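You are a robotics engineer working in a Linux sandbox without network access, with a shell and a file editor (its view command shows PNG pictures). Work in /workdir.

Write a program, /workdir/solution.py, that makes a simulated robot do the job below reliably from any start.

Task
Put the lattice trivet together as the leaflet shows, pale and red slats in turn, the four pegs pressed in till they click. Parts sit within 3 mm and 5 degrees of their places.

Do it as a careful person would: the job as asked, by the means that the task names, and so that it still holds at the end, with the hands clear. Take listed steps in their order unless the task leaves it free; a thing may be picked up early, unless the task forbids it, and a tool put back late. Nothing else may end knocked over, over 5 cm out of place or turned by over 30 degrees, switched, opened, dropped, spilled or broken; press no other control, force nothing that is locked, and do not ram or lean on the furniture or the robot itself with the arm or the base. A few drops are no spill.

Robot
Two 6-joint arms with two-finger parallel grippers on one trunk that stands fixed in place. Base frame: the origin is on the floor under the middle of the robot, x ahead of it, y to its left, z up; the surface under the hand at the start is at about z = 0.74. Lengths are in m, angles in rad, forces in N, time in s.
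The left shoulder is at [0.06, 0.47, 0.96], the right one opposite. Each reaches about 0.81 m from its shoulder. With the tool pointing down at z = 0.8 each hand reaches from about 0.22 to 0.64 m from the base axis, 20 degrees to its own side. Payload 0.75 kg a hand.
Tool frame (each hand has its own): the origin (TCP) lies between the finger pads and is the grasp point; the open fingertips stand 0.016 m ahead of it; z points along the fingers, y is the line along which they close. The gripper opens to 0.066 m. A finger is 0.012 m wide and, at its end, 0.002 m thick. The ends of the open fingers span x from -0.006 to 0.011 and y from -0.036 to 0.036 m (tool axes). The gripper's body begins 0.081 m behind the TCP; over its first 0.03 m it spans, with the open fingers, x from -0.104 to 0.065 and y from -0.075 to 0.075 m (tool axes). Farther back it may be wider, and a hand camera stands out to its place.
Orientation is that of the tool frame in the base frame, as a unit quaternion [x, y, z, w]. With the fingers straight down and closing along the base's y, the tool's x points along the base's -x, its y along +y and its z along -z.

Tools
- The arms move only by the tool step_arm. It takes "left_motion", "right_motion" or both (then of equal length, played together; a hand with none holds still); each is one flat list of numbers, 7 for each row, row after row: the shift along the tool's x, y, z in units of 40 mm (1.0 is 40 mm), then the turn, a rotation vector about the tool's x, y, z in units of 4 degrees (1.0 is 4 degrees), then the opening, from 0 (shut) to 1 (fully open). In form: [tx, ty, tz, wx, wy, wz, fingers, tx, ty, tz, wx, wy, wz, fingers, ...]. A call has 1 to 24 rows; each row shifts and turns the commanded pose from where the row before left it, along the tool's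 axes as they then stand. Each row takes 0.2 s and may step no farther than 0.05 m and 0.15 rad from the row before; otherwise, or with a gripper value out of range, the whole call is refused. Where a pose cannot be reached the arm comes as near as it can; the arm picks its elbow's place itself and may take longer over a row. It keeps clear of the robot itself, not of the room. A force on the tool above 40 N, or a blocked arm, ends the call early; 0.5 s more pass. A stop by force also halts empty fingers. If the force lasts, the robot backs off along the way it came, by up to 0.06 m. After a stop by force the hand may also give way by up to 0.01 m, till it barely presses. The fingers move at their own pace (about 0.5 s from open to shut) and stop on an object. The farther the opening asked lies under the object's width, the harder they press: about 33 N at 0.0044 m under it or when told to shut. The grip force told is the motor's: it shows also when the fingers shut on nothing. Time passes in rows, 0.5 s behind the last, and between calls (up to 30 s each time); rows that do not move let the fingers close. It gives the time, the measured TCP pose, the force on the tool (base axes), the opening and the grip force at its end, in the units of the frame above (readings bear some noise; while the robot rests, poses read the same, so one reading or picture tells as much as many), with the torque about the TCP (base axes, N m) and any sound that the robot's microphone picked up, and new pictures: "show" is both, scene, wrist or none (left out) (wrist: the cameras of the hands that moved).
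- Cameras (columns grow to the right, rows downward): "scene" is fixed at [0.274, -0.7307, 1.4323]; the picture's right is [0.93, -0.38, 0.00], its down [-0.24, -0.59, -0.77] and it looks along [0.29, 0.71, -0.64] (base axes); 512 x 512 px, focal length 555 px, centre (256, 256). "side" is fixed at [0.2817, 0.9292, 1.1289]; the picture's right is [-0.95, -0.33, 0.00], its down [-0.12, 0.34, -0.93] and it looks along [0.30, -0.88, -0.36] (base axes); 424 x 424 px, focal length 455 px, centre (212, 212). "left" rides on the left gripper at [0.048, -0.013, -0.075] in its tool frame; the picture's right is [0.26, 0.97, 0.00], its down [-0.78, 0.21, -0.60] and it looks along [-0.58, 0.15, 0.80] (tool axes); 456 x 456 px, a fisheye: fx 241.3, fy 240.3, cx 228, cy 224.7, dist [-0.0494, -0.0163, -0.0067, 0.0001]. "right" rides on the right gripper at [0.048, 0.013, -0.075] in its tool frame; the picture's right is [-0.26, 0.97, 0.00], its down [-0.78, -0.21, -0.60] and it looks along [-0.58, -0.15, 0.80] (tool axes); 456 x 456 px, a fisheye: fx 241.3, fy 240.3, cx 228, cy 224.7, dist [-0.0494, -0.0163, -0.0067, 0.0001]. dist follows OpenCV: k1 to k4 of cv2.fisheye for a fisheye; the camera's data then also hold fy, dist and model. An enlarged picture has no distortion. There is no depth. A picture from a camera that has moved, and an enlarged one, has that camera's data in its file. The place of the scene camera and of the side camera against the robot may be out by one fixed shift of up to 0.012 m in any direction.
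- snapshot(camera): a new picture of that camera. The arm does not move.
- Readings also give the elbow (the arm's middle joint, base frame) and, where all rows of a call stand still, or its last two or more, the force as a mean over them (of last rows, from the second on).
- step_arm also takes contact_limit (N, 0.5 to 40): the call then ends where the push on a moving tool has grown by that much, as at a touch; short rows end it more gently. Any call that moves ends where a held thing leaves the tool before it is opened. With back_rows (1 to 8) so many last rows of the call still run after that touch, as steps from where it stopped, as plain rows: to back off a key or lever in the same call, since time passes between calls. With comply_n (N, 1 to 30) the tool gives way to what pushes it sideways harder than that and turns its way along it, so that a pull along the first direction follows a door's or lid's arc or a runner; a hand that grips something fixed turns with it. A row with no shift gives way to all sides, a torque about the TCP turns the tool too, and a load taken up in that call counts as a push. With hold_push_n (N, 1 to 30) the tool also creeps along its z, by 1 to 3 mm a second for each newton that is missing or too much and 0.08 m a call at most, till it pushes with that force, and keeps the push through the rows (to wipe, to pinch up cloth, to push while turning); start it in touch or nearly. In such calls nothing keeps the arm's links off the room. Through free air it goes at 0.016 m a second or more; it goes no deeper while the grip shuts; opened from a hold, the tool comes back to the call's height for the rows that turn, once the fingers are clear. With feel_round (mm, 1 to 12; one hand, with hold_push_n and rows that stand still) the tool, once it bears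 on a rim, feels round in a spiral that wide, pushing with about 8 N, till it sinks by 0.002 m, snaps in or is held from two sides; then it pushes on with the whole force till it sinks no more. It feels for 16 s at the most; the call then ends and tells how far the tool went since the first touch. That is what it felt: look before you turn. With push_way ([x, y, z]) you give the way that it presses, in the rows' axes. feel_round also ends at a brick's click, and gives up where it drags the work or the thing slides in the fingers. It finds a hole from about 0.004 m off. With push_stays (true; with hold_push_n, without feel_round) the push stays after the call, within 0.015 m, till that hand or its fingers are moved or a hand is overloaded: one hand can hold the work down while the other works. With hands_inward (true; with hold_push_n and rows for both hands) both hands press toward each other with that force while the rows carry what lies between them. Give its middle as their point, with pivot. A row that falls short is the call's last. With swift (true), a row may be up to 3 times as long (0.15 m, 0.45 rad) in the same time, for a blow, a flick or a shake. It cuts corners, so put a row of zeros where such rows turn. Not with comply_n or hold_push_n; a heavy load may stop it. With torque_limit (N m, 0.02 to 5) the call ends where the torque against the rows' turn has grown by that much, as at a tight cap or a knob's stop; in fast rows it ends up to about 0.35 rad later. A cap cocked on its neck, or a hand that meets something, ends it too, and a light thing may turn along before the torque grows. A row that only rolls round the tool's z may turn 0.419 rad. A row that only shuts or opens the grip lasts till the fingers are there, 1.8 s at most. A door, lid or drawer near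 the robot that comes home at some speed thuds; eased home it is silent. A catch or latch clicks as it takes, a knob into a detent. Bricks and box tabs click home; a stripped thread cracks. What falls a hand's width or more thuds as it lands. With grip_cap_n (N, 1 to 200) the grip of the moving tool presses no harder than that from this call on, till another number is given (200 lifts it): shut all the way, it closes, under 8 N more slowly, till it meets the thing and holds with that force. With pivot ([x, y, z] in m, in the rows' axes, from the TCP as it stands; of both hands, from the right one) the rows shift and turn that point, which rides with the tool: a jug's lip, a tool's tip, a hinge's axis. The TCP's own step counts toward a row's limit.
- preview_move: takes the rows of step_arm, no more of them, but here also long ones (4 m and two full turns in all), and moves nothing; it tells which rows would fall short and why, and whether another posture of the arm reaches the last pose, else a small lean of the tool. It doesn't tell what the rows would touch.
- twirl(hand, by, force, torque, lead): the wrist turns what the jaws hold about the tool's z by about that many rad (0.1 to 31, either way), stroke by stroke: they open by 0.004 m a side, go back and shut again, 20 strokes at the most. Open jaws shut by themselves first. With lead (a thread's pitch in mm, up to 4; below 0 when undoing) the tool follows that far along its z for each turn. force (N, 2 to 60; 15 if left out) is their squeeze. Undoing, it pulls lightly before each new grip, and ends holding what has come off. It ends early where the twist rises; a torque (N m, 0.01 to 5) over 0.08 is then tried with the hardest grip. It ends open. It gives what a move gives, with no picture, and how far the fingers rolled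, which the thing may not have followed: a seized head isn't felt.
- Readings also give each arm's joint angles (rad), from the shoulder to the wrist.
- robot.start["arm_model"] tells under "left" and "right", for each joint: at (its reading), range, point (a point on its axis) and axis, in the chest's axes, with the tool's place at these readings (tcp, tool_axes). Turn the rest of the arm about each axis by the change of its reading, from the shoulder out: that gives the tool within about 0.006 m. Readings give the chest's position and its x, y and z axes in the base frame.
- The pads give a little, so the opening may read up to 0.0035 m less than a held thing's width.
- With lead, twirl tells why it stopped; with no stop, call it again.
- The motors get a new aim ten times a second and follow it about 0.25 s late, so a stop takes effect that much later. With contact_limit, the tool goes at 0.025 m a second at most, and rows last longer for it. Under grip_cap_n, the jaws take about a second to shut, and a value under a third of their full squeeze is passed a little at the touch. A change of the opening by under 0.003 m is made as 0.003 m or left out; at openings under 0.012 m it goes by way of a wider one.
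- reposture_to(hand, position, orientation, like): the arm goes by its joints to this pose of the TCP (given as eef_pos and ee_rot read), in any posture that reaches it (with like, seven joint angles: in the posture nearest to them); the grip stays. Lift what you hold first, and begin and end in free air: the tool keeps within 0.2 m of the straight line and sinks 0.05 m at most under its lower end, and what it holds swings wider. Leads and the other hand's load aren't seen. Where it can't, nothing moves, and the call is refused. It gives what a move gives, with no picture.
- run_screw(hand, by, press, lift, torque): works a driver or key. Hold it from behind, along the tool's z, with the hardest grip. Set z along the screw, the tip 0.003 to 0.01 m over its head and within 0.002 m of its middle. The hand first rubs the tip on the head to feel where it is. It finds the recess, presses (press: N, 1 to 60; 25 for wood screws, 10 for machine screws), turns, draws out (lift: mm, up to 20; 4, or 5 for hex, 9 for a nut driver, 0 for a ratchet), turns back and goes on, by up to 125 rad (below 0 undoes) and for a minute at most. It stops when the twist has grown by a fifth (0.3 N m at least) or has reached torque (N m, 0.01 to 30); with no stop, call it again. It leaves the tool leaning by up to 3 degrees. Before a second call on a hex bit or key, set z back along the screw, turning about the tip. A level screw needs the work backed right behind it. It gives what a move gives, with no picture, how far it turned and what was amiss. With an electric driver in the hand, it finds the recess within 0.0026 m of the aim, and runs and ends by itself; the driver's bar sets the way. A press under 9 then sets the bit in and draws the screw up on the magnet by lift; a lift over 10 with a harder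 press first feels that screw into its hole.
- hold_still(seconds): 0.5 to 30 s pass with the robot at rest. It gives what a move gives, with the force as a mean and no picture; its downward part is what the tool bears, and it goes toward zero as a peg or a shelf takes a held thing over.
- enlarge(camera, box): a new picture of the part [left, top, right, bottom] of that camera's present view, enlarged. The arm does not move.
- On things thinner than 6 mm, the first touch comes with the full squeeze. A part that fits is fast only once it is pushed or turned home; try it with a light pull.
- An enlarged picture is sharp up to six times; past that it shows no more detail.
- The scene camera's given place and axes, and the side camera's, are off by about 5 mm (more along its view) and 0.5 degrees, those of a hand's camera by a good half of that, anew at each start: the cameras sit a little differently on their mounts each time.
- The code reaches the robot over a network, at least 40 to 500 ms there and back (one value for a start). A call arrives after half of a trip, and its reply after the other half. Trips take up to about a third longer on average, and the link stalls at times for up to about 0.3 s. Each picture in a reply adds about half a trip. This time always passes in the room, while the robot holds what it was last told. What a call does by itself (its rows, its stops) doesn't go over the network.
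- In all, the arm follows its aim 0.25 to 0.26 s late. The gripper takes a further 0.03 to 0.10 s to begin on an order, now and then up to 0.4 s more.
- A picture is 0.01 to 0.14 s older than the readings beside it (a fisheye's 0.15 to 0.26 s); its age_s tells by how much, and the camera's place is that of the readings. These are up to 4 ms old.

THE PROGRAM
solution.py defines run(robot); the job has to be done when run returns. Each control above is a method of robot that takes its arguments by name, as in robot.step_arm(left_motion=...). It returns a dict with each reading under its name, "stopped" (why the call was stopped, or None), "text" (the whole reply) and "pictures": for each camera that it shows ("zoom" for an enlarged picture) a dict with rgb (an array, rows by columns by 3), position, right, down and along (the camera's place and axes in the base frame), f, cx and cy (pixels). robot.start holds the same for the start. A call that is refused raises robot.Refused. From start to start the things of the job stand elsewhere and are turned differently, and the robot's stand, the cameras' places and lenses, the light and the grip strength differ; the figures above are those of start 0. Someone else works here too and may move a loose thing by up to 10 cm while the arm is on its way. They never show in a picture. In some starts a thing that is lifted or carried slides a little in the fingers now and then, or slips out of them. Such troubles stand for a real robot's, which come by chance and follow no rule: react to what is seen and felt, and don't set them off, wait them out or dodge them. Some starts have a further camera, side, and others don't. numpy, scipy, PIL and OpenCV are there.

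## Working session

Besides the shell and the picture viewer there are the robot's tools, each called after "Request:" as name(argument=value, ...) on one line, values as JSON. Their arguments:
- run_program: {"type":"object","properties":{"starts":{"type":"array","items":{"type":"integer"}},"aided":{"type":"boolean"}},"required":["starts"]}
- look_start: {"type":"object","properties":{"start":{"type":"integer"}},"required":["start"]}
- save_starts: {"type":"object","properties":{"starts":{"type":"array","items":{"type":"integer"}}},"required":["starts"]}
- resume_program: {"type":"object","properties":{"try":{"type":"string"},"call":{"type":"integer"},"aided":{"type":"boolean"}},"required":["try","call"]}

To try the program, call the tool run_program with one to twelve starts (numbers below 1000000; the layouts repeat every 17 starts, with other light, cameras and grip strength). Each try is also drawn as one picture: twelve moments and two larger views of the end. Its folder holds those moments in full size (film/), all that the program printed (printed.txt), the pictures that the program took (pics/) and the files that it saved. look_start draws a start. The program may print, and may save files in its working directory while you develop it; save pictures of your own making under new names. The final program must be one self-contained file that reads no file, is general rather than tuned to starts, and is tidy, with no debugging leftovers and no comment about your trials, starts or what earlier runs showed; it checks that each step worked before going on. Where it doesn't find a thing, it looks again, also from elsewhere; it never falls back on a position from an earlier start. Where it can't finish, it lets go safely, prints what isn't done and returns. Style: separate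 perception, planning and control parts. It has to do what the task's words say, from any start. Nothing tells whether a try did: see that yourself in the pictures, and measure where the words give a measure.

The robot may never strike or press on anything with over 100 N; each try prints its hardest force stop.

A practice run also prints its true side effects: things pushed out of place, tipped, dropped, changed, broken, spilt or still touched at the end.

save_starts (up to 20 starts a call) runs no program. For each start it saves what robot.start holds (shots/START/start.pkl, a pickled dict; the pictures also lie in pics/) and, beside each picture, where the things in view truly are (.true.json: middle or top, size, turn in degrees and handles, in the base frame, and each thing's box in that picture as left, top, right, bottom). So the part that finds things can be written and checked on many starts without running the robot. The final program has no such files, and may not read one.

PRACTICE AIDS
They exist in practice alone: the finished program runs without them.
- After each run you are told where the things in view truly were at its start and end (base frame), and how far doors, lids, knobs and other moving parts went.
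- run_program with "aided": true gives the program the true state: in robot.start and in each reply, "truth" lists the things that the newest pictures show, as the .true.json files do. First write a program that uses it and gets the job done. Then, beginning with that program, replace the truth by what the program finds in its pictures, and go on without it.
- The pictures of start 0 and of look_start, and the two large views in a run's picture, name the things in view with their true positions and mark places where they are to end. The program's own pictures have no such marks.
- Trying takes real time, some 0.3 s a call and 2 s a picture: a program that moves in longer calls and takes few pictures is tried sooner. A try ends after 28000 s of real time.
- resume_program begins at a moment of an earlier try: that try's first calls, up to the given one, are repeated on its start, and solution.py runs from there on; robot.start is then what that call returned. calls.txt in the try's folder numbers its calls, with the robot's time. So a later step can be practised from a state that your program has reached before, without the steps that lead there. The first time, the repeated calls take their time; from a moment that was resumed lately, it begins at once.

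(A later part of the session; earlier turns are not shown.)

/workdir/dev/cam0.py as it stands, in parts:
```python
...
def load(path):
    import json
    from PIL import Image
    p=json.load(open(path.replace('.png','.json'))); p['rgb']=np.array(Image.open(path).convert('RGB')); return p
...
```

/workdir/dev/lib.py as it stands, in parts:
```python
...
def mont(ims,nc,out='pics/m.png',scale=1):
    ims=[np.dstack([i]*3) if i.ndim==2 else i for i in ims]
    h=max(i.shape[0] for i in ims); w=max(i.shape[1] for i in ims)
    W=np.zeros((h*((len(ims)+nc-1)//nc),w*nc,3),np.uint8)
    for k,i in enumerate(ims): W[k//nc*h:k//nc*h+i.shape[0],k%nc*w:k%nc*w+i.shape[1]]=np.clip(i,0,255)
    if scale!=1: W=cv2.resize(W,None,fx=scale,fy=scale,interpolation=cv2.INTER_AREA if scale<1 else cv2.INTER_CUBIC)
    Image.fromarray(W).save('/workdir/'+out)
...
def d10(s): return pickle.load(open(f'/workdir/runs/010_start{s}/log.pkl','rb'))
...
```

```bash
cd /workdir; cat src/p2_picture.py src/p3_calib.py
```

```text
# =============================================================================
# Perception: pictures
# =============================================================================

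def camera_pose(data):
    axes = np.array([data["right"], data["down"], data["along"]]).T
    return pose(Rotation.from_matrix(axes).as_matrix(), data["position"])


class Lens:
    """Maps between points in a camera's frame and its pixels."""

    def __init__(self, data):
        self.size = data["rgb"].shape[0]
        self.focal = np.array([data["f"], data.get("fy", data["f"])])
        self.centre = np.array([data["cx"], data["cy"]])
        self.distortion = np.r_[1, data["dist"]] if data.get("model") == "fisheye" else None

    def project(self, points):
        if self.distortion is None:
            scale = 1 / np.maximum(points[..., 2], 1e-4)
        else:
            radius = norm(points[..., :2]) + 1e-12
            angle = np.minimum(np.arctan2(radius, points[..., 2]), 1.3)
            scale = angle * np.polyval(self.distortion[::-1], angle ** 2) / radius
        return points[..., :2] * scale[..., None] * self.focal + self.centre

    def open_pixels(self, mount, gap, margin):
        """The pixels that show more than the fingers and the rim of the lens."""
        mask = np.zeros((self.size, self.size), np.uint8)
        if self.distortion is None:
            mask[:] = 1
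        else:
            cv2.circle(mask, tuple(int(c) for c in self.centre), int(0.97 * self.focal[0]), 1, -1)
            mask[int(self.centre[1] + 0.7 * self.focal[1]):] = 0
        heights = np.sort(np.r_[FINGER[:, 0], -0.005, -0.06])
        corners = apply(inverse(mount), finger_corners(gap, heights).reshape(-1, 3)).reshape(2, -1, 4, 3)
        for finger in corners:
            for a, b in zip(finger, finger[1:]):
                ends = np.vstack([a, b])
                pixels = self.project((ends[:, None] + ends[None]).reshape(-1, 3) / 2)
                cv2.fillConvexPoly(mask, cv2.convexHull(np.clip(pixels, -5000, 5000).astype(np.int32)), 0)
        mask[[0, -1]] = mask[:, [0, -1]] = 0
        return cv2.distanceTransform(mask, cv2.DIST_L2, 3) > margin


def sample(image, pixels, interpolation=cv2.INTER_LINEAR):
    """An image's values at pixel positions; zero outside of it."""
    pixels = np.asarray(pixels - 0.5, np.float32)
    return cv2.remap(image, pixels if pixels.ndim == 3 else pixels[None], None, interpolation).reshape(
        pixels.shape[:-1] + image.shape[2:])


# How much a pixel looks like each material, as weights of its log red, green and blue.
CUES = {
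    "grey": (-1.0, 0.0, 1.0),
    "dark": (-0.8, -0.5, 0.4),
    "red": (1.0, -1.6, 0.5),
    "pale": (-1.5, 1.0, 1.1),
    "brass": (0.3, 0.7, -1.3),
}


class Picture:
    """A hand camera's picture. Its pose follows the arm's latest calibration."""

    def __init__(self, arm, data, calibrated=True):
        self.arm, self.joints, self.lens = arm, arm.joints, Lens(data)
        self.data, self.rgb = data, data["rgb"]
        self.light = cv2.GaussianBlur((self.rgb.astype(np.float32) / 255) ** 2.2, (0, 0), 0.7)
        self.log = np.log(cv2.GaussianBlur(self.rgb.astype(np.float32), (0, 0), 0.7) + 12)
        margin = self.lens.focal[0] * (0.017 if calibrated else 0.06)
        self.usable = self.lens.open_pixels(arm.mount, arm.gap, margin).astype(np.uint8)
        self.cues = {material: self.log @ np.float32(weights) for material, weights in CUES.items()}

    @property
    def pose(self):
        return self.arm.kinematics.tool(self.joints) @ self.arm.mount

    def pixels(self, points):
        return self.lens.project(apply(inverse(self.pose), points))

    def shows(self, points):
        return sample(self.usable, self.pixels(points), cv2.INTER_NEAREST) > 0


# =============================================================================
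# Perception: fitting a shape's edges
# =============================================================================

class EdgeSamples:
    """The edges of a shape that a picture should show, and where it does show them."""

    def __init__(self, picture, shape, where, around):
        self.picture, self.material = picture, shape.material
        self.to_camera = inverse(picture.pose) @ where
        eye = inverse(self.to_camera)[:3, 3]
        edges = shape.edges_from(eye)
        facing = [((eye - edges[:, :3]) * edges[:, i:i + 3]).sum(1) >= 0 for i in (6, 9)]
        edges = edges[np.where(edges[:, 12] > 0, facing[0] | facing[1], facing[0] & facing[1])]
        edges = edges[first_hit(eye, edges[:, :3], shape.boxes + np.array([[3e-4], [-3e-4]])) > 1]
        self.whole_length = edges[:, 13].sum()
        seen = picture.shows(apply(where, edges[:, :3])) if len(edges) else np.zeros(0, bool)
        for other in around:
            to_other = inverse(other.pose) @ where
            grown = other.shape.boxes + np.array([[-4e-4], [4e-4]])
            seen &= first_hit(apply(to_other, eye[None])[0], apply(to_other, edges[:, :3]), grown) > 1
        self.points, tangents, self.lengths = edges[seen, :3], edges[seen, 3:6], edges[seen, 13]
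        across = np.cross(tangents, unit(eye - self.points))
        self.lengths = self.lengths * norm(across)
        across = unit(across)
        self.pixels = self.project(self.points)
        along = unit(self.project(self.points + 1e-4 * tangents) - self.pixels)
        moved = (self.project(self.points + 1e-4 * across) - self.pixels) / 1e-4
        normals = moved - along * (moved * along).sum(1)[:, None]
        self.normals, self.scales = unit(normals), norm(normals)
        self.jacobian = np.c_[np.cross(self.points, across), across] * self.scales[:, None]
        sides = [shape.covers(eye, self.points + way * 8e-4 * across) for way in (1, -1)]
        self.polarity = sides[0].astype(int) - sides[1]

    def project(self, points):
        return self.picture.lens.project(apply(self.to_camera, points))

    def search(self, width, by_material):
        """Offset and strength of the picture's edge near each sample."""
        step = max(0.5, width / 5)
        offsets = np.arange(-int(3 * width / step) - 3, int(3 * width / step) + 4) * step
        lines = self.pixels[:, None] + offsets[None, :, None] * self.normals[:, None]
        if by_material:
            slope = np.gradient(sample(self.picture.cues[self.material], lines), axis=1)
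            slope = np.maximum(slope * self.polarity[:, None], 0)
        else:
            light = sample(self.picture.light, lines)
            slope = 0.4 * norm(np.gradient(light, axis=1) / (light.mean(1, keepdims=True) + 0.01))
        slope = slope / step * sample(self.picture.usable, lines, cv2.INTER_NEAREST)
        weights = (slope * np.exp(-0.25 * (offsets / width) ** 2)) ** 4
        return (weights @ offsets) / (weights.sum(1) + 1e-30), weights.max(1) ** 0.25

    def contrast(self):
        """How much more the shape's side of each sample looks like its material."""
        steps = np.array([-2.2, 2.2])[None, :, None] * self.normals[:, None]
        cue = sample(self.picture.cues[self.material], self.pixels[:, None] + steps)
        return (cue[:, 1] - cue[:, 0]) * self.polarity


def widths_from(pixels):
    """Ever narrower search widths for a first guess that may be this far off."""
    return list(np.geomspace(max(pixels, 2), 1.7, int(4 * np.log(max(pixels, 2) / 1.7)) + 2)) + [1.4, 1.2, 1.2]


def fit_edges(pictures, guess, pixels, spread, around=(), axes=np.eye(3)):
    """Fits a thing to pictures; spread is the guess's doubt in turn and shift along axes."""
    shape, where = guess.shape, guess.pose
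    into_axes = np.kron(np.eye(2), axes.T @ where[:3, :3]) / np.asarray(spread)[:, None]
    prior = into_axes.T @ into_axes
    for width in widths_from(pixels):
        information, pull = prior.copy(), prior @ twist_of(inverse(where) @ guess.pose)
        found = []
        for picture in pictures:
            edges = EdgeSamples(picture, shape, where, around)
            if len(edges.points) > 5:
                offsets, strengths = edges.search(width, width > 1.5)
                found.append((edges, offsets, np.minimum(strengths / 0.05, 1)))
        if not found:
            return Thing(shape, guess.pose, 0)
        jacobian = np.vstack([edges.jacobian for edges, _, _ in found])
        offsets, strengths = [np.concatenate([item[i] for item in found]) for i in (1, 2)]
        step = np.zeros(6)
        for robustness in (1.5, 0.6, 0.35):
            misses = offsets - jacobian @ step
            weighted = jacobian.T * strengths / (1 + (misses / (robustness * width)) ** 2) / (0.8 * width) ** 2
            step = np.linalg.solve(information + weighted @ jacobian, pull + weighted @ offsets)
        where = where @ nudge(step)
    matches = strengths * np.exp(-(misses / 0.8) ** 2)
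    lengths = np.concatenate([edges.lengths for edges, _, _ in found])
    outline = np.concatenate([edges.polarity != 0 for edges, _, _ in found]) * lengths
    contrast = np.concatenate([np.clip(edges.contrast() / 0.12, 0, 1) for edges, _, _ in found])
    thing = Thing(shape, where, outline @ (np.sqrt(matches) * contrast) / (outline.sum() + 1e-9))
    thing.evidence = lengths @ (matches - 0.35)
    thing.seen = max(edges.lengths.sum() / edges.whole_length for edges, _, _ in found)
    thing.information = weighted @ jacobian
    return thing


# =============================================================================
# Perception: finding things on the table
# =============================================================================

MAP_CORNER, MAP_CELL, MAP_SHAPE = np.array([0.10, -0.70]), 0.002, (400, 700)


def map_points(height):
    rows, columns = np.indices(MAP_SHAPE) * MAP_CELL
    return np.dstack([rows + MAP_CORNER[0], columns + MAP_CORNER[1], np.full(MAP_SHAPE, height)])


def from_above(picture, image, height):
    """An image of a picture laid onto a level plane, and where it holds there."""
    points = map_points(height)
    pixels = picture.pixels(points)
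    steep = unit(picture.pose[:3, 3] - points)[..., 2] > 0.55
    return sample(image, pixels), sample(picture.usable, pixels, cv2.INTER_NEAREST) * steep.astype(np.float32)


def stencil(half_sizes, yaw, reach):
    """A turned rectangle on the map's grid."""
    rows, columns = (np.indices((2 * reach + 1,) * 2) - reach) * MAP_CELL
    local = np.dstack([rows, columns]) @ turn(yaw * Z)[:2, :2]
    return np.clip((half_sizes - np.abs(local)) / MAP_CELL + 0.5, 0, 1).prod(-1).astype(np.float32)


def peaks(scores, least, count, apart):
    """The cells of the best scores that lie apart from each other."""
    best = (scores > least) & (scores == cv2.dilate(scores, np.ones((2 * int(apart / MAP_CELL) + 1,) * 2)))
    return sorted(map(tuple, np.argwhere(best)), key=lambda cell: -scores[cell])[:count]


def find_rectangles(cue, holds, half_sizes, border, least, count, apart):
    """Places (x, y, yaw) where a rectangle on the map stands out from its border."""
    half_sizes = np.asarray(half_sizes)
    reach = int(norm(half_sizes + border) / MAP_CELL) + 1
    rows, columns = np.nonzero(holds)
    if not len(rows):
        return []
    window = np.s_[rows.min():rows.max() + 1, columns.min():columns.max() + 1]
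    layers = np.dstack([cue * holds, holds])[window]
    yaws = np.linspace(0, np.pi, int(np.pi * half_sizes[0] / min(border, half_sizes[1]) / 1.2) + 1, endpoint=False)
    scores = []
    for yaw in yaws:
        inner = stencil(half_sizes, yaw, reach)
        means, shares = [], 1
        for kernel in (inner, stencil(half_sizes + border, yaw, reach) - inner):
            total = cv2.filter2D(layers, -1, kernel / kernel.sum(), borderType=cv2.BORDER_CONSTANT)
            means.append(total[..., 0] / np.maximum(total[..., 1], 0.05))
            shares = np.minimum(shares, total[..., 1])
        scores.append((means[0] - means[1]) * np.clip(1.4 * shares - 0.3, 0, 1))
    corner = MAP_CORNER + np.array([rows.min(), columns.min()]) * MAP_CELL
    return [(*(corner + np.array(cell) * MAP_CELL), yaws[np.argmax([score[cell] for score in scores])])
            for cell in peaks(np.max(scores, 0), least, count, apart)]


def find_frame(picture, contents=()):
    """The frame as one picture shows it, or None; contents are the parts in its own frame."""
    cue, holds = from_above(picture, picture.cues["grey"], TABLE + 0.012)
    found = []
    for x, y, yaw in find_rectangles(cue, holds, FRAME.INNER, 0.016, 0.05, 3, 0.04):
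        frame = Thing(FRAME, flat_pose(x, y, TABLE + FRAME_HEIGHT, yaw))
        for pixels in (14, 4):
            frame = fit_frame([picture], frame.pose, pixels, contents)
        found.append(frame)
    return max((frame for frame in found if is_sure(frame)), key=lambda frame: frame.evidence, default=None)


def fit_frame(pictures, where, pixels, contents=(), around=(), spread=(0.06,) * 3 + (0.02,) * 3):
    around = [Thing(part.shape, where @ part.pose) for part in contents] + list(around)
    return fit_edges(pictures, Thing(FRAME, where), pixels, spread, around)


def is_sure(thing):
    return thing.score > 0.6 and thing.seen > 0.3


# =============================================================================
# Perception: calibrating the arms
# =============================================================================

def locate_camera(arm, pictures):
    """The camera's pose in the tool frame, from the open fingertips in its pictures."""
    blend = Picture(arm, dict(pictures[0].data, rgb=np.median([picture.rgb for picture in pictures], 0)))
    blend.usable[:] = 1
    camera = arm.mount[:3, 3]
    guess = Thing(Fingertips(arm.gap, camera), arm.tool @ shift(camera))
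    tips = fit_edges([blend], guess, 9, (0.004,) * 6)
    return shift(camera) @ inverse(tips.pose) @ blend.pose if tips.score > 0.6 else arm.mount


class Sighting:
    """The frame as one picture showed it, while it stood at its stay'th place."""

    JOINT_DOUBT = 0.001

    def __init__(self, picture, frame, stay):
        self.arm, self.joints, self.stay = picture.arm, picture.joints, stay
        self.in_camera = inverse(picture.pose) @ frame.pose
        tools = self.arm.kinematics.tool(self.joints + self.JOINT_DOUBT * np.eye(6))
        swings = twist_of(inverse(frame.pose) @ tools @ self.arm.mount @ self.in_camera)
        covariance = 2 * np.linalg.inv(frame.information + np.eye(6)) + swings.T @ swings + 2e-8 * np.eye(6)
        self.weight = np.linalg.cholesky(np.linalg.inv(covariance)).T

    @property
    def pose(self):
        return self.arm.kinematics.tool(self.joints) @ self.arm.mount @ self.in_camera


def calibrate(arms, sightings):
    """Corrects the arms' kinematics; gives the frame's places and each sighting's misfit."""
    doubt = np.array([15, 8, 8, 50, 30, 30, 4, 5, 4, 4, 2, 1.5, 4, 4, 4, 1, 1, 1.5]) * 1e-3
    stays = sorted({sighting.stay for sighting in sightings})
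    stay_of = np.array([stays.index(sighting.stay) for sighting in sightings])
    arm_of = np.array([arms.index(sighting.arm) for sighting in sightings])
    joints, in_camera, weights = [np.array([getattr(sighting, name) for sighting in sightings])
                                  for name in ("joints", "in_camera", "weight")]

    def unpack(values):
        models = [Kinematics(arm.side, part * doubt) for arm, part in zip(arms, values[:36].reshape(2, 18))]
        x, y, yaw = values[36:].reshape(-1, 3).T
        return models, flat_pose(x, y, TABLE + FRAME_HEIGHT, yaw)

    def misfits(values):
        models, places = unpack(values)
        cameras = np.zeros((len(sightings), 4, 4))
        for i, arm in enumerate(arms):
            cameras[arm_of == i] = models[i].tool(joints[arm_of == i]) @ arm.mount
        return (weights @ twist_of(inverse(places[stay_of]) @ cameras @ in_camera)[..., None])[..., 0]

    def residuals(values, trust):
        return np.r_[(misfits(values) * trust[:, None]).ravel(), values[:36]]

    lasts = {sighting.stay: sighting.pose for sighting in sightings}
    values = np.r_[np.zeros(36), np.ravel([[*lasts[stay][:2, 3], yaw_of(lasts[stay])] for stay in stays])]
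    trust = np.ones(len(sightings))
    for limit in (30, 10, 5, 4):
        values = least_squares(residuals, values, args=(trust,), loss="soft_l1", f_scale=2, x_scale="jac",
                               max_nfev=8).x
        trust = 1 / (1 + (norm(misfits(values)) / limit) ** 4)
    models, places = unpack(values)
    for arm, model in zip(arms, models):
        arm.kinematics = model
    return dict(zip(stays, places)), norm(misfits(values))
```

```bash
cd /workdir; cat src/p5_arm.py dev/lib.py dev/r1.py build.py
```

```text
# =============================================================================
# Control: one arm
# =============================================================================

class Arm:
    """Moves one arm to true poses, making up for its joints' offsets, sag and friction."""

    FRICTION = np.array([2.5, 8.3, 7.3, 2.0, 3.5, 3.3]) * 1e-3
    ROW_SHIFT, ROW_TURN, MOST_ROWS = 0.04, 4 * DEG, 24

    def __init__(self, robot, side):
        self.robot, self.side = robot, side
        self.nominal = self.kinematics = Kinematics(side)
        self.reply = robot.start
        self.lens = Lens(robot.start["pictures"][side])
        self.mount = inverse(self.read_tool) @ camera_pose(robot.start["pictures"][side])
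        self.command = self.joints
        self.ways = np.zeros(6)
        self.trims = np.zeros((2, 6))
        self.opening = 1.0
        self.load = None

    @property
    def read_tool(self):
        rotation = Rotation.from_quat(self.reply[self.side + "_ee_rot"]).as_matrix()
        return pose(rotation, self.reply[self.side + "_eef_pos"])

    @property
    def joints(self):
        return self.nominal.joints(self.read_tool)

    @property
    def tool(self):
        return self.kinematics.tool(self.joints)

    @property
    def gap(self):
        return self.reply[self.side + "_finger_gap"]

    @property
    def force(self):
        return np.array(self.reply[self.side + "_wrist_force"])

    def lead(self, joints, ways):
        """How far the command has to be ahead of joints that move in these ways."""
        load = self.kinematics.shoulder_load(joints)
        sag = np.array([0, 0.001 + 0.003 * load, 0.006, 0, 0, 0])
        friction = self.FRICTION + [0, 0.0017 * load, 0, 0, 0, 0]
        return ways * friction - sag + np.where(ways > 0, self.trims[1], self.trims[0])

    def reposture(self, joints):
        """Goes by the joints to a posture in free air; this also makes the command known."""
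        self.command = joints
        goal = self.nominal.tool(self.command)
        self.reply = self.robot.reposture_to(
            hand=self.side, position=goal[:3, 3].tolist(),
            orientation=Rotation.from_matrix(goal[:3, :3]).as_quat().tolist(),
            like=np.insert(self.command, 2, 0).tolist())
        self.ways = np.zeros(6)

    def send(self, commands, still=1, **options):
        """Plays joint commands as rows; tells whether they ran to their end."""
        poses = self.nominal.tool(np.array([self.command] + list(commands) + list(commands[-1:]) * still))
        steps = twist_of(inverse(poses[:-1]) @ poses[1:])
        rows = np.c_[steps[:, 3:] / self.ROW_SHIFT, steps[:, :3] / self.ROW_TURN, np.full(len(steps), self.opening)]
        self.command = commands[-1]
        for first in range(0, len(rows), self.MOST_ROWS):
            motion = rows[first:first + self.MOST_ROWS].ravel().tolist()
            self.reply = self.robot.step_arm(**{self.side + "_motion": motion}, **options)
            if self.reply["stopped"]:
                self.command, self.ways = self.joints, np.zeros(6)
                return False
        return True

    def follow(self, path, pace=0.04, free=True, **options):
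        """Moves through true joint postures, by at most pace a row."""
        joints, command, commands = self.joints, self.command, []
        lead, moved = self.command - self.joints, np.zeros(6, bool)
        for goal in path:
            change = goal - joints
            moving = np.abs(change) > 3e-4
            ways = np.where(moving, np.sign(change), self.ways)
            anew = (ways != self.ways) | (np.abs(change) > 0.03)
            lead = np.where(anew, self.lead(goal, ways), lead)
            joints = np.where(moving, goal, joints)
            target = joints + lead
            tools = self.nominal.tool(np.linspace(command, target, 9))
            steps = twist_of(inverse(tools[:-1]) @ tools[1:])
            count = 8 * max(norm(steps[:, 3:]).max() / pace, norm(steps[:, :3]).max() / 0.135)
            commands += list(np.linspace(command, target, int(count) + 2)[1:])
            command, self.ways, moved = target, ways, moved | moving
        done = self.send(commands, **options)
        if done and free:
            miss = self.command - self.joints - self.lead(self.joints, self.ways)
            self.trims[(self.ways > 0).astype(int), np.arange(6)] += 0.4 * moved * np.clip(miss, -0.01, 0.01)
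        return done

    def line(self, goal, pace=0.02, **options):
        """Moves the tool straight to a pose."""
        step = twist_of(inverse(self.tool) @ goal)
        count = int(max(norm(step[3:]) / pace, norm(step[:3]) / 0.1)) + 1
        tools = between(self.tool, goal, np.arange(1, count + 1) / count)
        return self.follow(self.kinematics.joints(tools), **options)

    def settle(self, goal, tolerance=0.7 * MM, lever=0.04, tries=4):
        """Corrects the tool's pose till it, and points a lever away, are within tolerance."""
        for _ in range(tries):
            error = twist_of(inverse(self.tool) @ goal)
            if norm(error[3:]) + lever * norm(error[:3]) < tolerance or not self.line(goal):
                break

    def grip(self, gap, **options):
        """Opens or shuts the fingers towards a gap."""
        self.opening = float(np.clip(gap / FULL_OPENING, 0, 1))
        self.send([self.command], **options)


import sys,pickle,glob,time; sys.path.insert(0,'/workdir')
import build
exec(compile(build.source(),'SRC','exec'))
from PIL import Image
np.set_printoptions(precision=2,suppress=True,linewidth=200)
def mont(ims,nc,out='pics/m.png',scale=1):
    ims=[np.dstack([i]*3) if i.ndim==2 else i for i in ims]
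    h=max(i.shape[0] for i in ims); w=max(i.shape[1] for i in ims)
    W=np.zeros((h*((len(ims)+nc-1)//nc),w*nc,3),np.uint8)
    for k,i in enumerate(ims): W[k//nc*h:k//nc*h+i.shape[0],k%nc*w:k%nc*w+i.shape[1]]=np.clip(i,0,255)
    if scale!=1: W=cv2.resize(W,None,fx=scale,fy=scale,interpolation=cv2.INTER_AREA if scale<1 else cv2.INTER_CUBIC)
    Image.fromarray(W).save('/workdir/'+out)
S10=[0,2,3,4,6,7,9,13,15,16]
def d10(s): return pickle.load(open(f'/workdir/runs/010_start{s}/log.pkl','rb'))
class FakeRobot: pass
def fake_arms(s):
    R=FakeRobot(); R.start=pickle.load(open(f'/workdir/shots/{s}/start.pkl','rb'))
    return {k:Arm(R,k) for k in('left','right')}
def pic_of(arms,d,cal=True):
    a=arms[d['side']]; a.reply=d['r']; return Picture(a,d['pic'],cal)
def draw(p,things,scale=1,around=(),im=None):
    im=cv2.resize(p.rgb if im is None else im,None,fx=scale,fy=scale,interpolation=cv2.INTER_CUBIC).copy()
    for t in things:
        e=EdgeSamples(p,t.shape,t.pose,around)
        for (u,v),pol in zip(e.pixels*scale,e.polarity): im[max(0,int(v-.5)):int(v+1.5),max(0,int(u-.5)):int(u+1.5)]=(0,0,255) if pol else (0,200,0)
    return im
def align(where,ref):
    return where@spin(Z,np.pi) if where[:3,0]@ref[:3,0]<0 else where
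def cal10(s,D=None,verbose=False,only=None):
    D=D or d10(s); arms=fake_arms(s); F=pickle.load(open('/workdir/dev/frames10.pkl','rb'))[s]; S=[]; ref=None
    for k,a in arms.items(): a.mount=locate_camera(a,[pic_of(arms,d,False) for d in D['log'] if d['side']==k][:9])
    for k,side,q,T,info,sc,seen in F:
        if only and not only(k,side): continue
        p=pic_of(arms,D['log'][k],False); w=p.pose@T
        if norm(w[:2,3]-[.5,0])>.2: continue
        if ref is None: ref=w
        if w[:3,0]@ref[:3,0]<0:
            w=w@spin(Z,np.pi); A=np.diag([-1,-1,1,-1,-1,1.]); info=A@info@A
        f=Thing(FRAME,w); f.information=info
        S.append(Sighting(p,f,int(s==3 and np.linalg.norm(w[:2,3]-[.517,-.034])<.045)))
    t=time.time(); places,mis=calibrate(list(arms.values()),S)
    if verbose:
        tf=[t for t in D['truth'] if 'frame' in t['name']][0]
        print(s,round(time.time()-t,2),'frame err',(places[0][:2,3]-tf['centre'][:2])*1000,round(wrap(yaw_of(places[0])-tf['yaw']*DEG,np.pi)/DEG,1),'mis',np.round(mis).astype(int))
        for a in arms.values(): print('   ',np.r_[a.kinematics.offsets,twist_of(inverse(a.nominal.base)@a.kinematics.base),twist_of(inverse(a.nominal.hand)@a.kinematics.hand)].__mul__(1000).round(1))
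        E=np.array([twist_of(inverse(places[x.stay])@x.pose) for x,m in zip(S,mis) if m<6]); print('    rms',E.std(0)*1000)
    return D,arms,places,S
SH={'long dark runner':RUNNER,'pale slat':PALE_SLAT,'red slat':RED_SLAT,'end bar':END_BAR,'brass peg':PEG}
def true_things(truth,only_flat=True):
    out=[]
    for t in truth:
        if t['name'] in SH and (not only_flat or (t['tilt']==0 and t['name']!='brass peg')):
            x=Thing(SH[t['name']],flat_pose(*t['centre'],t['yaw']*DEG+(np.pi/2 if t['name']=='end bar' else 0))); x.tilt=t['tilt']; out.append(x)
    return out
def load_cal(s):
    arms=fake_arms(s); c,places=pickle.load(open('/workdir/dev/cal10.pkl','rb'))[s]
    for k,a in arms.items(): a.kinematics.__dict__; a.kinematics=Kinematics(k); a.kinematics.__dict__.update(c[k][0]); a.mount=c[k][1]
    return d10(s),arms,places
import pickle
np.set_printoptions(precision=2,suppress=True,linewidth=200)
def plan_view(arm,points,dist,rng=None,want_az=None,want_el=0):
    c=points.mean(0)
    yaw,lean,leandir,sweet=combinations(np.arange(24)*15*DEG,np.array([0,15,30,45])*DEG,np.arange(8)*45*DEG,np.array([5,20,35])*DEG)
    R=turn(lean[:,None]*np.c_[np.sin(leandir),-np.cos(leandir),0*lean])@turn(yaw[:,None]*Z)@np.diag([-1.,1,-1])
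    d=np.c_[-np.sin(sweet),0*sweet,np.cos(sweet)]
    T=pose(R,c-(R@(arm.mount[:3,3]+dist*d)[...,None])[...,0])
    ok=arm.kinematics.reaches(T,0.58); T=T[ok]
    if not len(T): return None
    body=apply(T,np.vstack([PALM_POINTS,finger_points(.066)]))
    ok=(body[...,2].min(1)>0.81)&~((body[...,0]>0.67+0.3*(body[...,2]-.74))&(np.abs(body[...,1])<0.3)).any(1)
    T=T[ok]
    if not len(T): return None
    cam=T@arm.mount; free=arm.lens.open_pixels(arm.mount,.066,6).astype(np.uint8)
    vis=sample(free,arm.lens.project(apply(inverse(cam),points)),cv2.INTER_NEAREST).mean(1)
    look=unit(cam[:,:3,3]-c); want=Z if want_az is None else np.array([np.sin(want_el)*np.cos(want_az),np.sin(want_el)*np.sin(want_az),np.cos(want_el)])
    q=arm.kinematics.joints(T)
    cost=4*(1-vis)+np.arccos(np.clip(look@want,-1,1))+0.03*np.abs(q-arm.joints).sum(1)+.1*np.abs(q[:,3])
    if rng is not None: cost+=0.6*rng.random(len(cost))
    return q[np.argmin(cost)]
def goto(arm,q,**kw):
    a=arm.joints; lift=np.array([0,.2,0,0,0,0])
    body=apply(arm.kinematics.tool(np.linspace(a,q,12)),np.vstack([PALM_POINTS,finger_points(.066)]))
    arm.follow([q] if body[...,2].min()>0.805 else [a-lift,q-lift,q],still=2,**kw)
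def park(arm):
    s=arm.kinematics.sign
    return arm.kinematics.joints(pose(turn(-s*0.25*Z)@np.diag([-1.,1,-1]),[0.34,-s*0.54,1.0]))
def run(robot):
    arms=[Arm(robot,s) for s in('left','right')]; log=[]; rng=np.random.default_rng(0)
    truth={}
    def note(r):
        for t in r.get('truth',[]): truth[(t['name'],tuple(np.round(t['centre'],3)))]=t
    note(robot.start)
    for a in arms: a.reposture(park(a))
    def shot(a,tag,q):
        if q is None: print('no view',tag); return
        goto(a,q,show='wrist'); note(a.reply)
        log.append(dict(tag=tag,side=a.side,want=q,r={k:v for k,v in a.reply.items() if k not in('pictures','text','truth')},pic=a.reply['pictures'][a.side]))
    for a in arms:
        s=-a.kinematics.sign
        for x,y in((.42,.42),(.68,.40),(.60,.14),(.40,.14)):
            shot(a,'survey',plan_view(a,apply(shift([x,s*y,.75]),box_points([[-.12,-.14,0],[.12,.14,0]],.04)),0.28))
        f=[t for t in truth.values() if t['name']=='trivet frame'][0]
        F=flat_pose(*f['centre'][:2],.765,f['yaw']*DEG)
        for k in range(7):
            shot(a,'frame',plan_view(a,apply(F,FRAME.edges[::12,:3]),[.17,.25,.2,.28][k%4],rng,k*2.4,30*DEG))
        for t in list(truth.values()):
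            if 'tilt' not in t or 'board' in t['name'] or 'frame' in t['name'] or s*t['centre'][1]<0: continue
            if t['name']=='brass peg' or t['tilt'] or rng.random()<0.4:
                L=max(t['size']); yaw=t['yaw']*DEG+(np.pi/2 if t['name']=='end bar' else 0)
                P=apply(flat_pose(*t['centre'],yaw),box_points([[-L/2,-.02,0],[L/2,.02,0]],.02))
                shot(a,'close '+t['name'],plan_view(a,P,0.17))
        goto(a,park(a))
    pickle.dump(dict(log=log,truth=list(truth.values()),mount={a.side:a.nominal_mount for a in arms},trims=[a.trims for a in arms]),open('log.pkl','wb'))
    print(len(log),[np.round(a.trims*1000,1).tolist() for a in arms])
import sys,glob
parts=sorted(glob.glob('/workdir/src/p*.py'))
def source(): return ''.join(open(f).read() for f in parts)
if __name__=='__main__':
    s=source()
    for f in sys.argv[1:]: s+='\n\n'+open(f).read()
    open('/workdir/solution.py','w').write(s.rstrip('\n')+'\n')
```

View /workdir/start0/pics/000_scene.png

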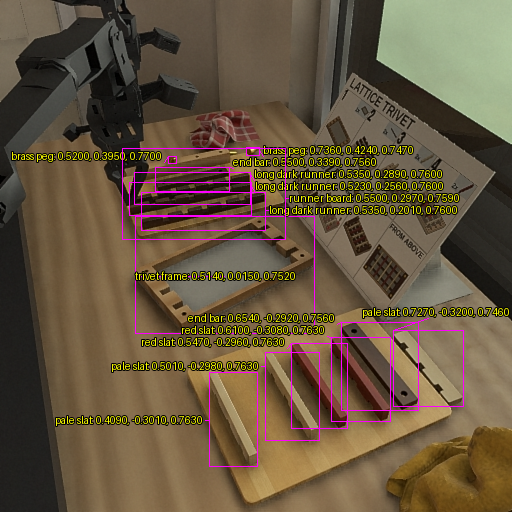

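```bash
cd /workdir; cat lay.py; ls shots shots/0 shots/0/pics pics | head -100; python3 -c "
import json;d=json.load(open('shots/0/pics/000_scene.true.json'));print(json.dumps(d)[:2500])"
```

```text
import json,glob,pickle,numpy as np
from PIL import Image
for s in range(17):
    th={}
    for f in glob.glob(f'shots/{s}/pics/*.true.json'):
        for t in json.load(open(f))['things']:
            th[(t['name'],tuple(t['centre']))]=t
    st=pickle.load(open(f'shots/{s}/start.pkl','rb'))
    print('== start',s,list(st['pictures']),st['left_eef_pos'],st['right_eef_pos'],st['chest position'],st['chest axes'][0], st['pictures']['scene']['position'], st['pictures']['scene']['f'],st['pictures']['left']['f'],st['pictures']['right']['f'])
    for k,t in sorted(th.items()):
        print('   ',t['name'],t['centre'],t['yaw'],t['tilt'],t['size'] if 'board' in t['name'] or 'frame' in t['name'] else '')
ims=[Image.open(f'shots/{s}/pics/000_scene.png') for s in range(17)]
for k in range(3):
    W=Image.new('RGB',(512*3,512*2))
    for i,im in enumerate(ims[k*6:k*6+6]):
        W.paste(im,((i%3)*512,(i//3)*512))
    W.save(f'pics/lay{k}.png')
pics:
lay0.png
lay1.png
lay2.png
m.png
m2.png

shots:
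0
1
10
11
12
13
14
15
16
2
3
4
5
6
7
8
9

shots/0:
pics
start.pkl

shots/0/pics:
000_left.json
000_left.png
000_left.true.json
000_right.json
000_right.png
000_right.true.json
000_scene.json
000_scene.png
000_scene.true.json
000_side.json
000_side.png
000_side.true.json
{"time_s": 0.0, "things": [{"name": "trivet frame", "centre": [0.514, 0.015, 0.752], "size": [0.29, 0.17, 0.025], "yaw": -166.0, "tilt": 0, "foot_top_z": [0.74, 0.765], "box": [135, 216, 314, 333]}, {"name": "long dark runner", "centre": [0.535, 0.201, 0.76], "size": [0.272, 0.012, 0.02], "yaw": 0.0, "tilt": 0, "foot_top_z": [0.75, 0.77], "box": [141, 192, 265, 230]}, {"name": "long dark runner", "centre": [0.523, 0.256, 0.76], "size": [0.272, 0.012, 0.02], "yaw": 177.0, "tilt": 0, "foot_top_z": [0.75, 0.77], "box": [129, 182, 251, 215]}, {"name": "long dark runner", "centre": [0.535, 0.289, 0.76], "size": [0.272, 0.012, 0.02], "yaw": 0.0, "tilt": 0, "foot_top_z": [0.75, 0.77], "box": [134, 172, 250, 204]}, {"name": "pale slat", "centre": [0.409, -0.301, 0.763], "size": [0.146, 0.012, 0.026], "yaw": -88.0, "tilt": 0, "foot_top_z": [0.75, 0.776], "box": [209, 372, 257, 466]}, {"name": "red slat", "centre": [0.547, -0.296, 0.763], "size": [0.146, 0.012, 0.026], "yaw": -88.0, "tilt": 0, "foot_top_z": [0.75, 0.776], "box": [291, 343, 347, 428]}, {"name": "pale slat", "centre": [0.727, -0.32, 0.746], "size": [0.146, 0.012, 0.026], "yaw": -90.0, "tilt": 90, "foot_top_z": [0.74, 0.752], "box": [393, 330, 463, 406]}, {"name": "red slat", "centre": [0.61, -0.308, 0.763], "size": [0.146, 0.012, 0.026], "yaw": 91.0, "tilt": 0, "foot_top_z": [0.75, 0.776], "box": [331, 337, 390, 421]}, {"name": "pale slat", "centre": [0.501, -0.298, 0.763], "size": [0.146, 0.012, 0.026], "yaw": -88.0, "tilt": 0, "foot_top_z": [0.75,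 0.776], "box": [265, 352, 319, 440]}, {"name": "end bar", "centre": [0.55, 0.339, 0.756], "size": [0.028, 0.17, 0.012], "yaw": -90.0, "tilt": 0, "foot_top_z": [0.75, 0.762], "box": [155, 167, 229, 191]}, {"name": "end bar", "centre": [0.654, -0.292, 0.756], "size": [0.028, 0.17, 0.012], "yaw": 2.0, "tilt": 0, "foot_top_z": [0.75, 0.762], "box": [341, 322, 418, 410]}, {"name": "brass peg", "centre": [0.396, 0.437, 0.747], "size": [0.018, 0.018, 0.037], "yaw": 60.0, "tilt": 79, "foot_top_z": [0.731, 0.763]}, {"name": "brass peg", "centre": [0.52, 0.395, 0.77], "size": [0.018, 0.018, 0.037], "yaw": 90.0, "tilt": 0, "foot_top_z": [0.752, 0.789], "box": [168, 156, 176, 163]}, {"name": "brass peg", "centre": [0.736, 0.424, 0.747], "size": [0.018, 0.018, 0.037], "yaw": 30.0, "tilt": 78, "foot_top_z": [0.735, 0.76], "box": [246, 147, 259, 155]}, {"name": "brass peg", "centre": [0.676, 0.434, 0.747], "size": [0.018, 0.018, 0.037], "yaw": 0.0, "tilt": 78, "foot_top_
```

```bash
cd /workdir; cat > dev/lay2.py <<'E'
import json,glob
ab={'trivet frame':'F','long dark runner':'R','pale slat':'P','red slat':'S','end bar':'E','brass peg':'g','runner board':'B1','slat board':'B2'}
for s in range(17):
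    th={}
    for f in glob.glob(f'shots/{s}/pics/*.true.json'):
        for t in json.load(open(f))['things']:
            th[(t['name'],tuple(t['centre']))]=t
    print(s,'; '.join(f"{ab[k[0]]} {round(t['centre'][0]*1000)},{round(t['centre'][1]*1000)},{round(t['centre'][2]*1000-740)} {int(t['yaw'])}"+(f"/{t['tilt']}" if t['tilt'] else '') for k,t in sorted(th.items()) if k[0] in ab))
E
python3 dev/lay2.py
```

```text
0 g 396,437,7 60/79; g 520,395,30 90; g 676,434,7 0/78; g 736,424,7 30/78; E 550,339,16 -90; E 654,-292,16 2; R 523,256,20 177; R 535,201,20 0; R 535,289,20 0; P 409,-301,23 -88; P 501,-298,23 -88; P 727,-320,6 -90/90; S 547,-296,23 -88; S 610,-308,23 91; B1 550,297,19 -90; F 514,15,12 -166
1 g 414,380,17 -107/79; g 520,395,30 90; g 555,448,7 121/79; g 697,379,17 -141/79; E 550,339,16 -90; E 655,-323,16 -30; R 535,201,20 0; R 535,245,20 0; R 535,289,20 0; P 400,-278,23 -95; P 446,-282,23 -95; P 486,-351,23 -80; S 537,-290,23 -95; S 583,-295,23 -95; B2 534,-290,5 -95; F 539,-2,12 15
2 g 434,369,17 -114/79; g 520,445,30 90; g 683,447,17 -80/79; g 763,467,7 -172/79; E 619,392,16 -97; E 700,-281,16 126/7; R 480,239,20 -173; R 535,339,20 0; R 557,305,20 1; P 381,-260,23 -103; P 444,-232,23 -89; P 490,-219,23 106; S 536,-230,23 -89; S 576,-188,23 90; B2 533,-230,5 -89; F 502,71,12 13
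3 g 376,376,13 168/103; g 517,392,30 88; g 641,422,12 96/100; g 736,390,7 32/79; E 545,335,16 -92; E 704,-330,16 84; R 417,200,20 174; R 527,242,20 -2; R 528,286,20 -2; P 376,-302,21 -68/15; P 507,-297,23 -90; P 577,-396,23 -4; S 403,-159,6 179/90; S 694,-263,23 14; B1 543,293,19 -92; F 556,58,12 -177
4 g 377,396,12 -173/99; g 455,195,17 79/79; g 545,439,7 -26/78; g 576,468,7 172/78; E 550,339,16 -90; E 719,-327,16 -131/8; R 535,245,20 0; R 535,289,20 0; R 694,285,20 -91; P 415,-297,23 -90; P 461,-297,23 -90; P 506,-228,23 -93; S 553,-297,23 -90; S 585,-270,23 92; B2 550,-297,5 -90; F 449,9,12 147
5 g 359,291,7 166/78; g 520,345,30 90; g 546,420,7 -60/78; g 681,382,8 166/82; E 550,289,16 -90; E 722,-342,15 65/6; R 535,151,20 0; R 535,195,20 0; R 601,241,20 -173; P 406,-234,23 5; P 415,-347,23 -90; P 461,-347,23 -90; S 553,-347,23 -90; S 603,-324,23 77; B1 550,247,19 -90; F 523,-34,12 168
6 g 340,254,7 55/78; g 520,395,30 90; g 583,368,17 -130/79; g 696,411,17 -108/79; E 550,339,16 -90; E 718,-346,15 -27/11; R 484,158,6 1/90; R 535,245,20 0; R 535,289,20 0; P 415,-297,23 -90; P 461,-297,23 -90; P 507,-297,23 -90; S 553,-297,23 -90; S 614,-262,23 -98; B1 550,297,19 -90; F 507,-11,12 23
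7 g 484,350,7 84/78; g 552,353,7 43/78; g 577,58,7 -108/79; g 745,308,7 -41/79; E 550,239,16 -90; E 701,-356,15 -92/6; R 407,72,19 -166/14; R 535,145,20 0; R 535,189,20 0; P 378,-280,23 -172; P 487,-392,23 -88; P 677,-439,23 -24; S 533,-391,23 -88; S 573,-254,6 0/90; B1 550,197,19 -90; F 494,-85,12 7
8 g 414,453,17 103/78; g 667,389,17 -95/79; g 672,493,7 -134/79; g 706,446,17 -5/78; E 550,389,16 -90; E 689,-298,16 24; R 535,251,20 0; R 535,339,20 0; R 611,300,20 175; P 415,-247,23 -90; P 461,-247,23 -90; P 507,-247,23 -90; S 419,-150,23 -178; S 599,-247,23 -90; B1 550,347,19 -90; F 500,51,12 73
9 g 443,445,7 62/78; g 570,395,30 90; g 637,442,7 -146/78; g 773,397,12 -45/99; E 600,339,16 -90; E 763,-334,15 112/7; R 585,201,20 0; R 585,245,20 0; R 585,289,20 0; P 500,-321,23 78; P 524,-183,23 -8; P 552,-293,23 -92; S 598,-295,23 -92; S 641,-315,23 77; B1 600,297,19 -90; F 548,12,12 166
10 g 470,471,7 84/78; g 526,365,17 -116/79; g 553,474,7 -134/78; g 665,446,7 -47/79; E 541,340,16 -94; E 708,-309,16 -59; R 517,203,20 -4; R 523,291,20 -4; R 552,239,20 -2; P 392,-247,23 -114; P 487,-330,23 -93; P 552,-187,23 -170; S 547,-318,23 -102; S 595,-298,23 -90; B1 538,298,19 -94; F 503,1,12 17
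11 g 414,306,17 -23/79; g 543,120,12 -80/101; g 579,427,7 -64/78; g 707,404,7 -81/78; E 533,294,16 89; E 674,-401,16 161; R 535,151,20 0; R 535,195,20 0; R 535,239,20 0; P 353,-325,6 83/90; P 452,-345,23 -93; P 503,-317,23 -107; S 544,-350,23 -93; S 590,-352,23 -93; B1 550,247,19 -90; F 490,-58,12 -173
12 g 362,348,7 158/79; g 549,395,7 -30/78; g 657,386,7 -93/78; g 701,307,17 -113/79; E 550,289,16 -90; E 635,-265,16 -173; R 535,151,20 0; R 535,195,20 0; R 535,239,20 0; P 406,-364,23 -87; P 452,-361,23 -87; P 498,-359,23 -87; S 544,-357,23 -87; S 590,-354,23 -87; B1 550,247,19 -90; F 458,-63,12 -88
13 g 394,393,17 145/76; g 528,425,7 -174/78; g 589,456,7 82/78; g 675,393,17 -64/79; E 550,339,16 -90; E 719,-363,15 -71/6; R 535,245,20 0; R 535,289,20 0; R 568,183,20 174; P 381,-280,22 137/7; P 458,-310,23 -90; P 504,-310,23 -90; S 550,-278,23 102; S 596,-310,23 -90; B1 550,297,19 -90; F 539,-47,12 -11
14 g 411,305,17 -50/79; g 520,345,30 90; g 556,414,7 -20/78; g 643,380,7 -158/78; E 550,289,16 -90; E 708,-369,15 -151/10; R 535,151,20 0; R 535,195,20 0; R 535,239,20 0; P 401,-331,23 -89; P 447,-331,23 -89; P 496,-410,23 -74; S 539,-330,23 -89; S 616,-379,23 84; B1 550,247,19 -90; F 494,-69,12 4
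15 g 406,341,7 -7/78; g 570,395,30 90; g 681,436,8 -158/85; g 731,387,17 45/79; E 600,339,16 -90; E 761,-336,16 132; R 585,201,20 0; R 585,245,20 0; R 585,289,20 0; P 398,-336,13 -81/180; P 515,-323,23 87; P 557,-297,23 -90; S 618,-359,23 93; S 649,-297,23 -90; B2 600,-297,5 -90; F 565,-11,12 156
16 g 369,318,11 -180/62; g 551,446,7 35/78; g 681,439,18 87/180; g 690,331,17 169/79; E 550,339,16 -90; E 701,-317,16 48; R 440,150,6 174/90; R 535,245,20 0; R 535,289,20 0; P 415,-297,23 -90; P 461,-297,23 -90; P 517,-370,23 -94; S 553,-297,23 -90; S 599,-297,23 -90; B2 550,-297,5 -90; F 528,-31,12 -167
```

```bash
cd /workdir; cat > dev/v1.py <<'E'
from lib import *
D=d10(0)
mont([d['pic']['rgb'] for d in D['log'] if d['tag']=='survey'],4)
E
cd dev; python3 v1.py
```

```text
(no output)
```

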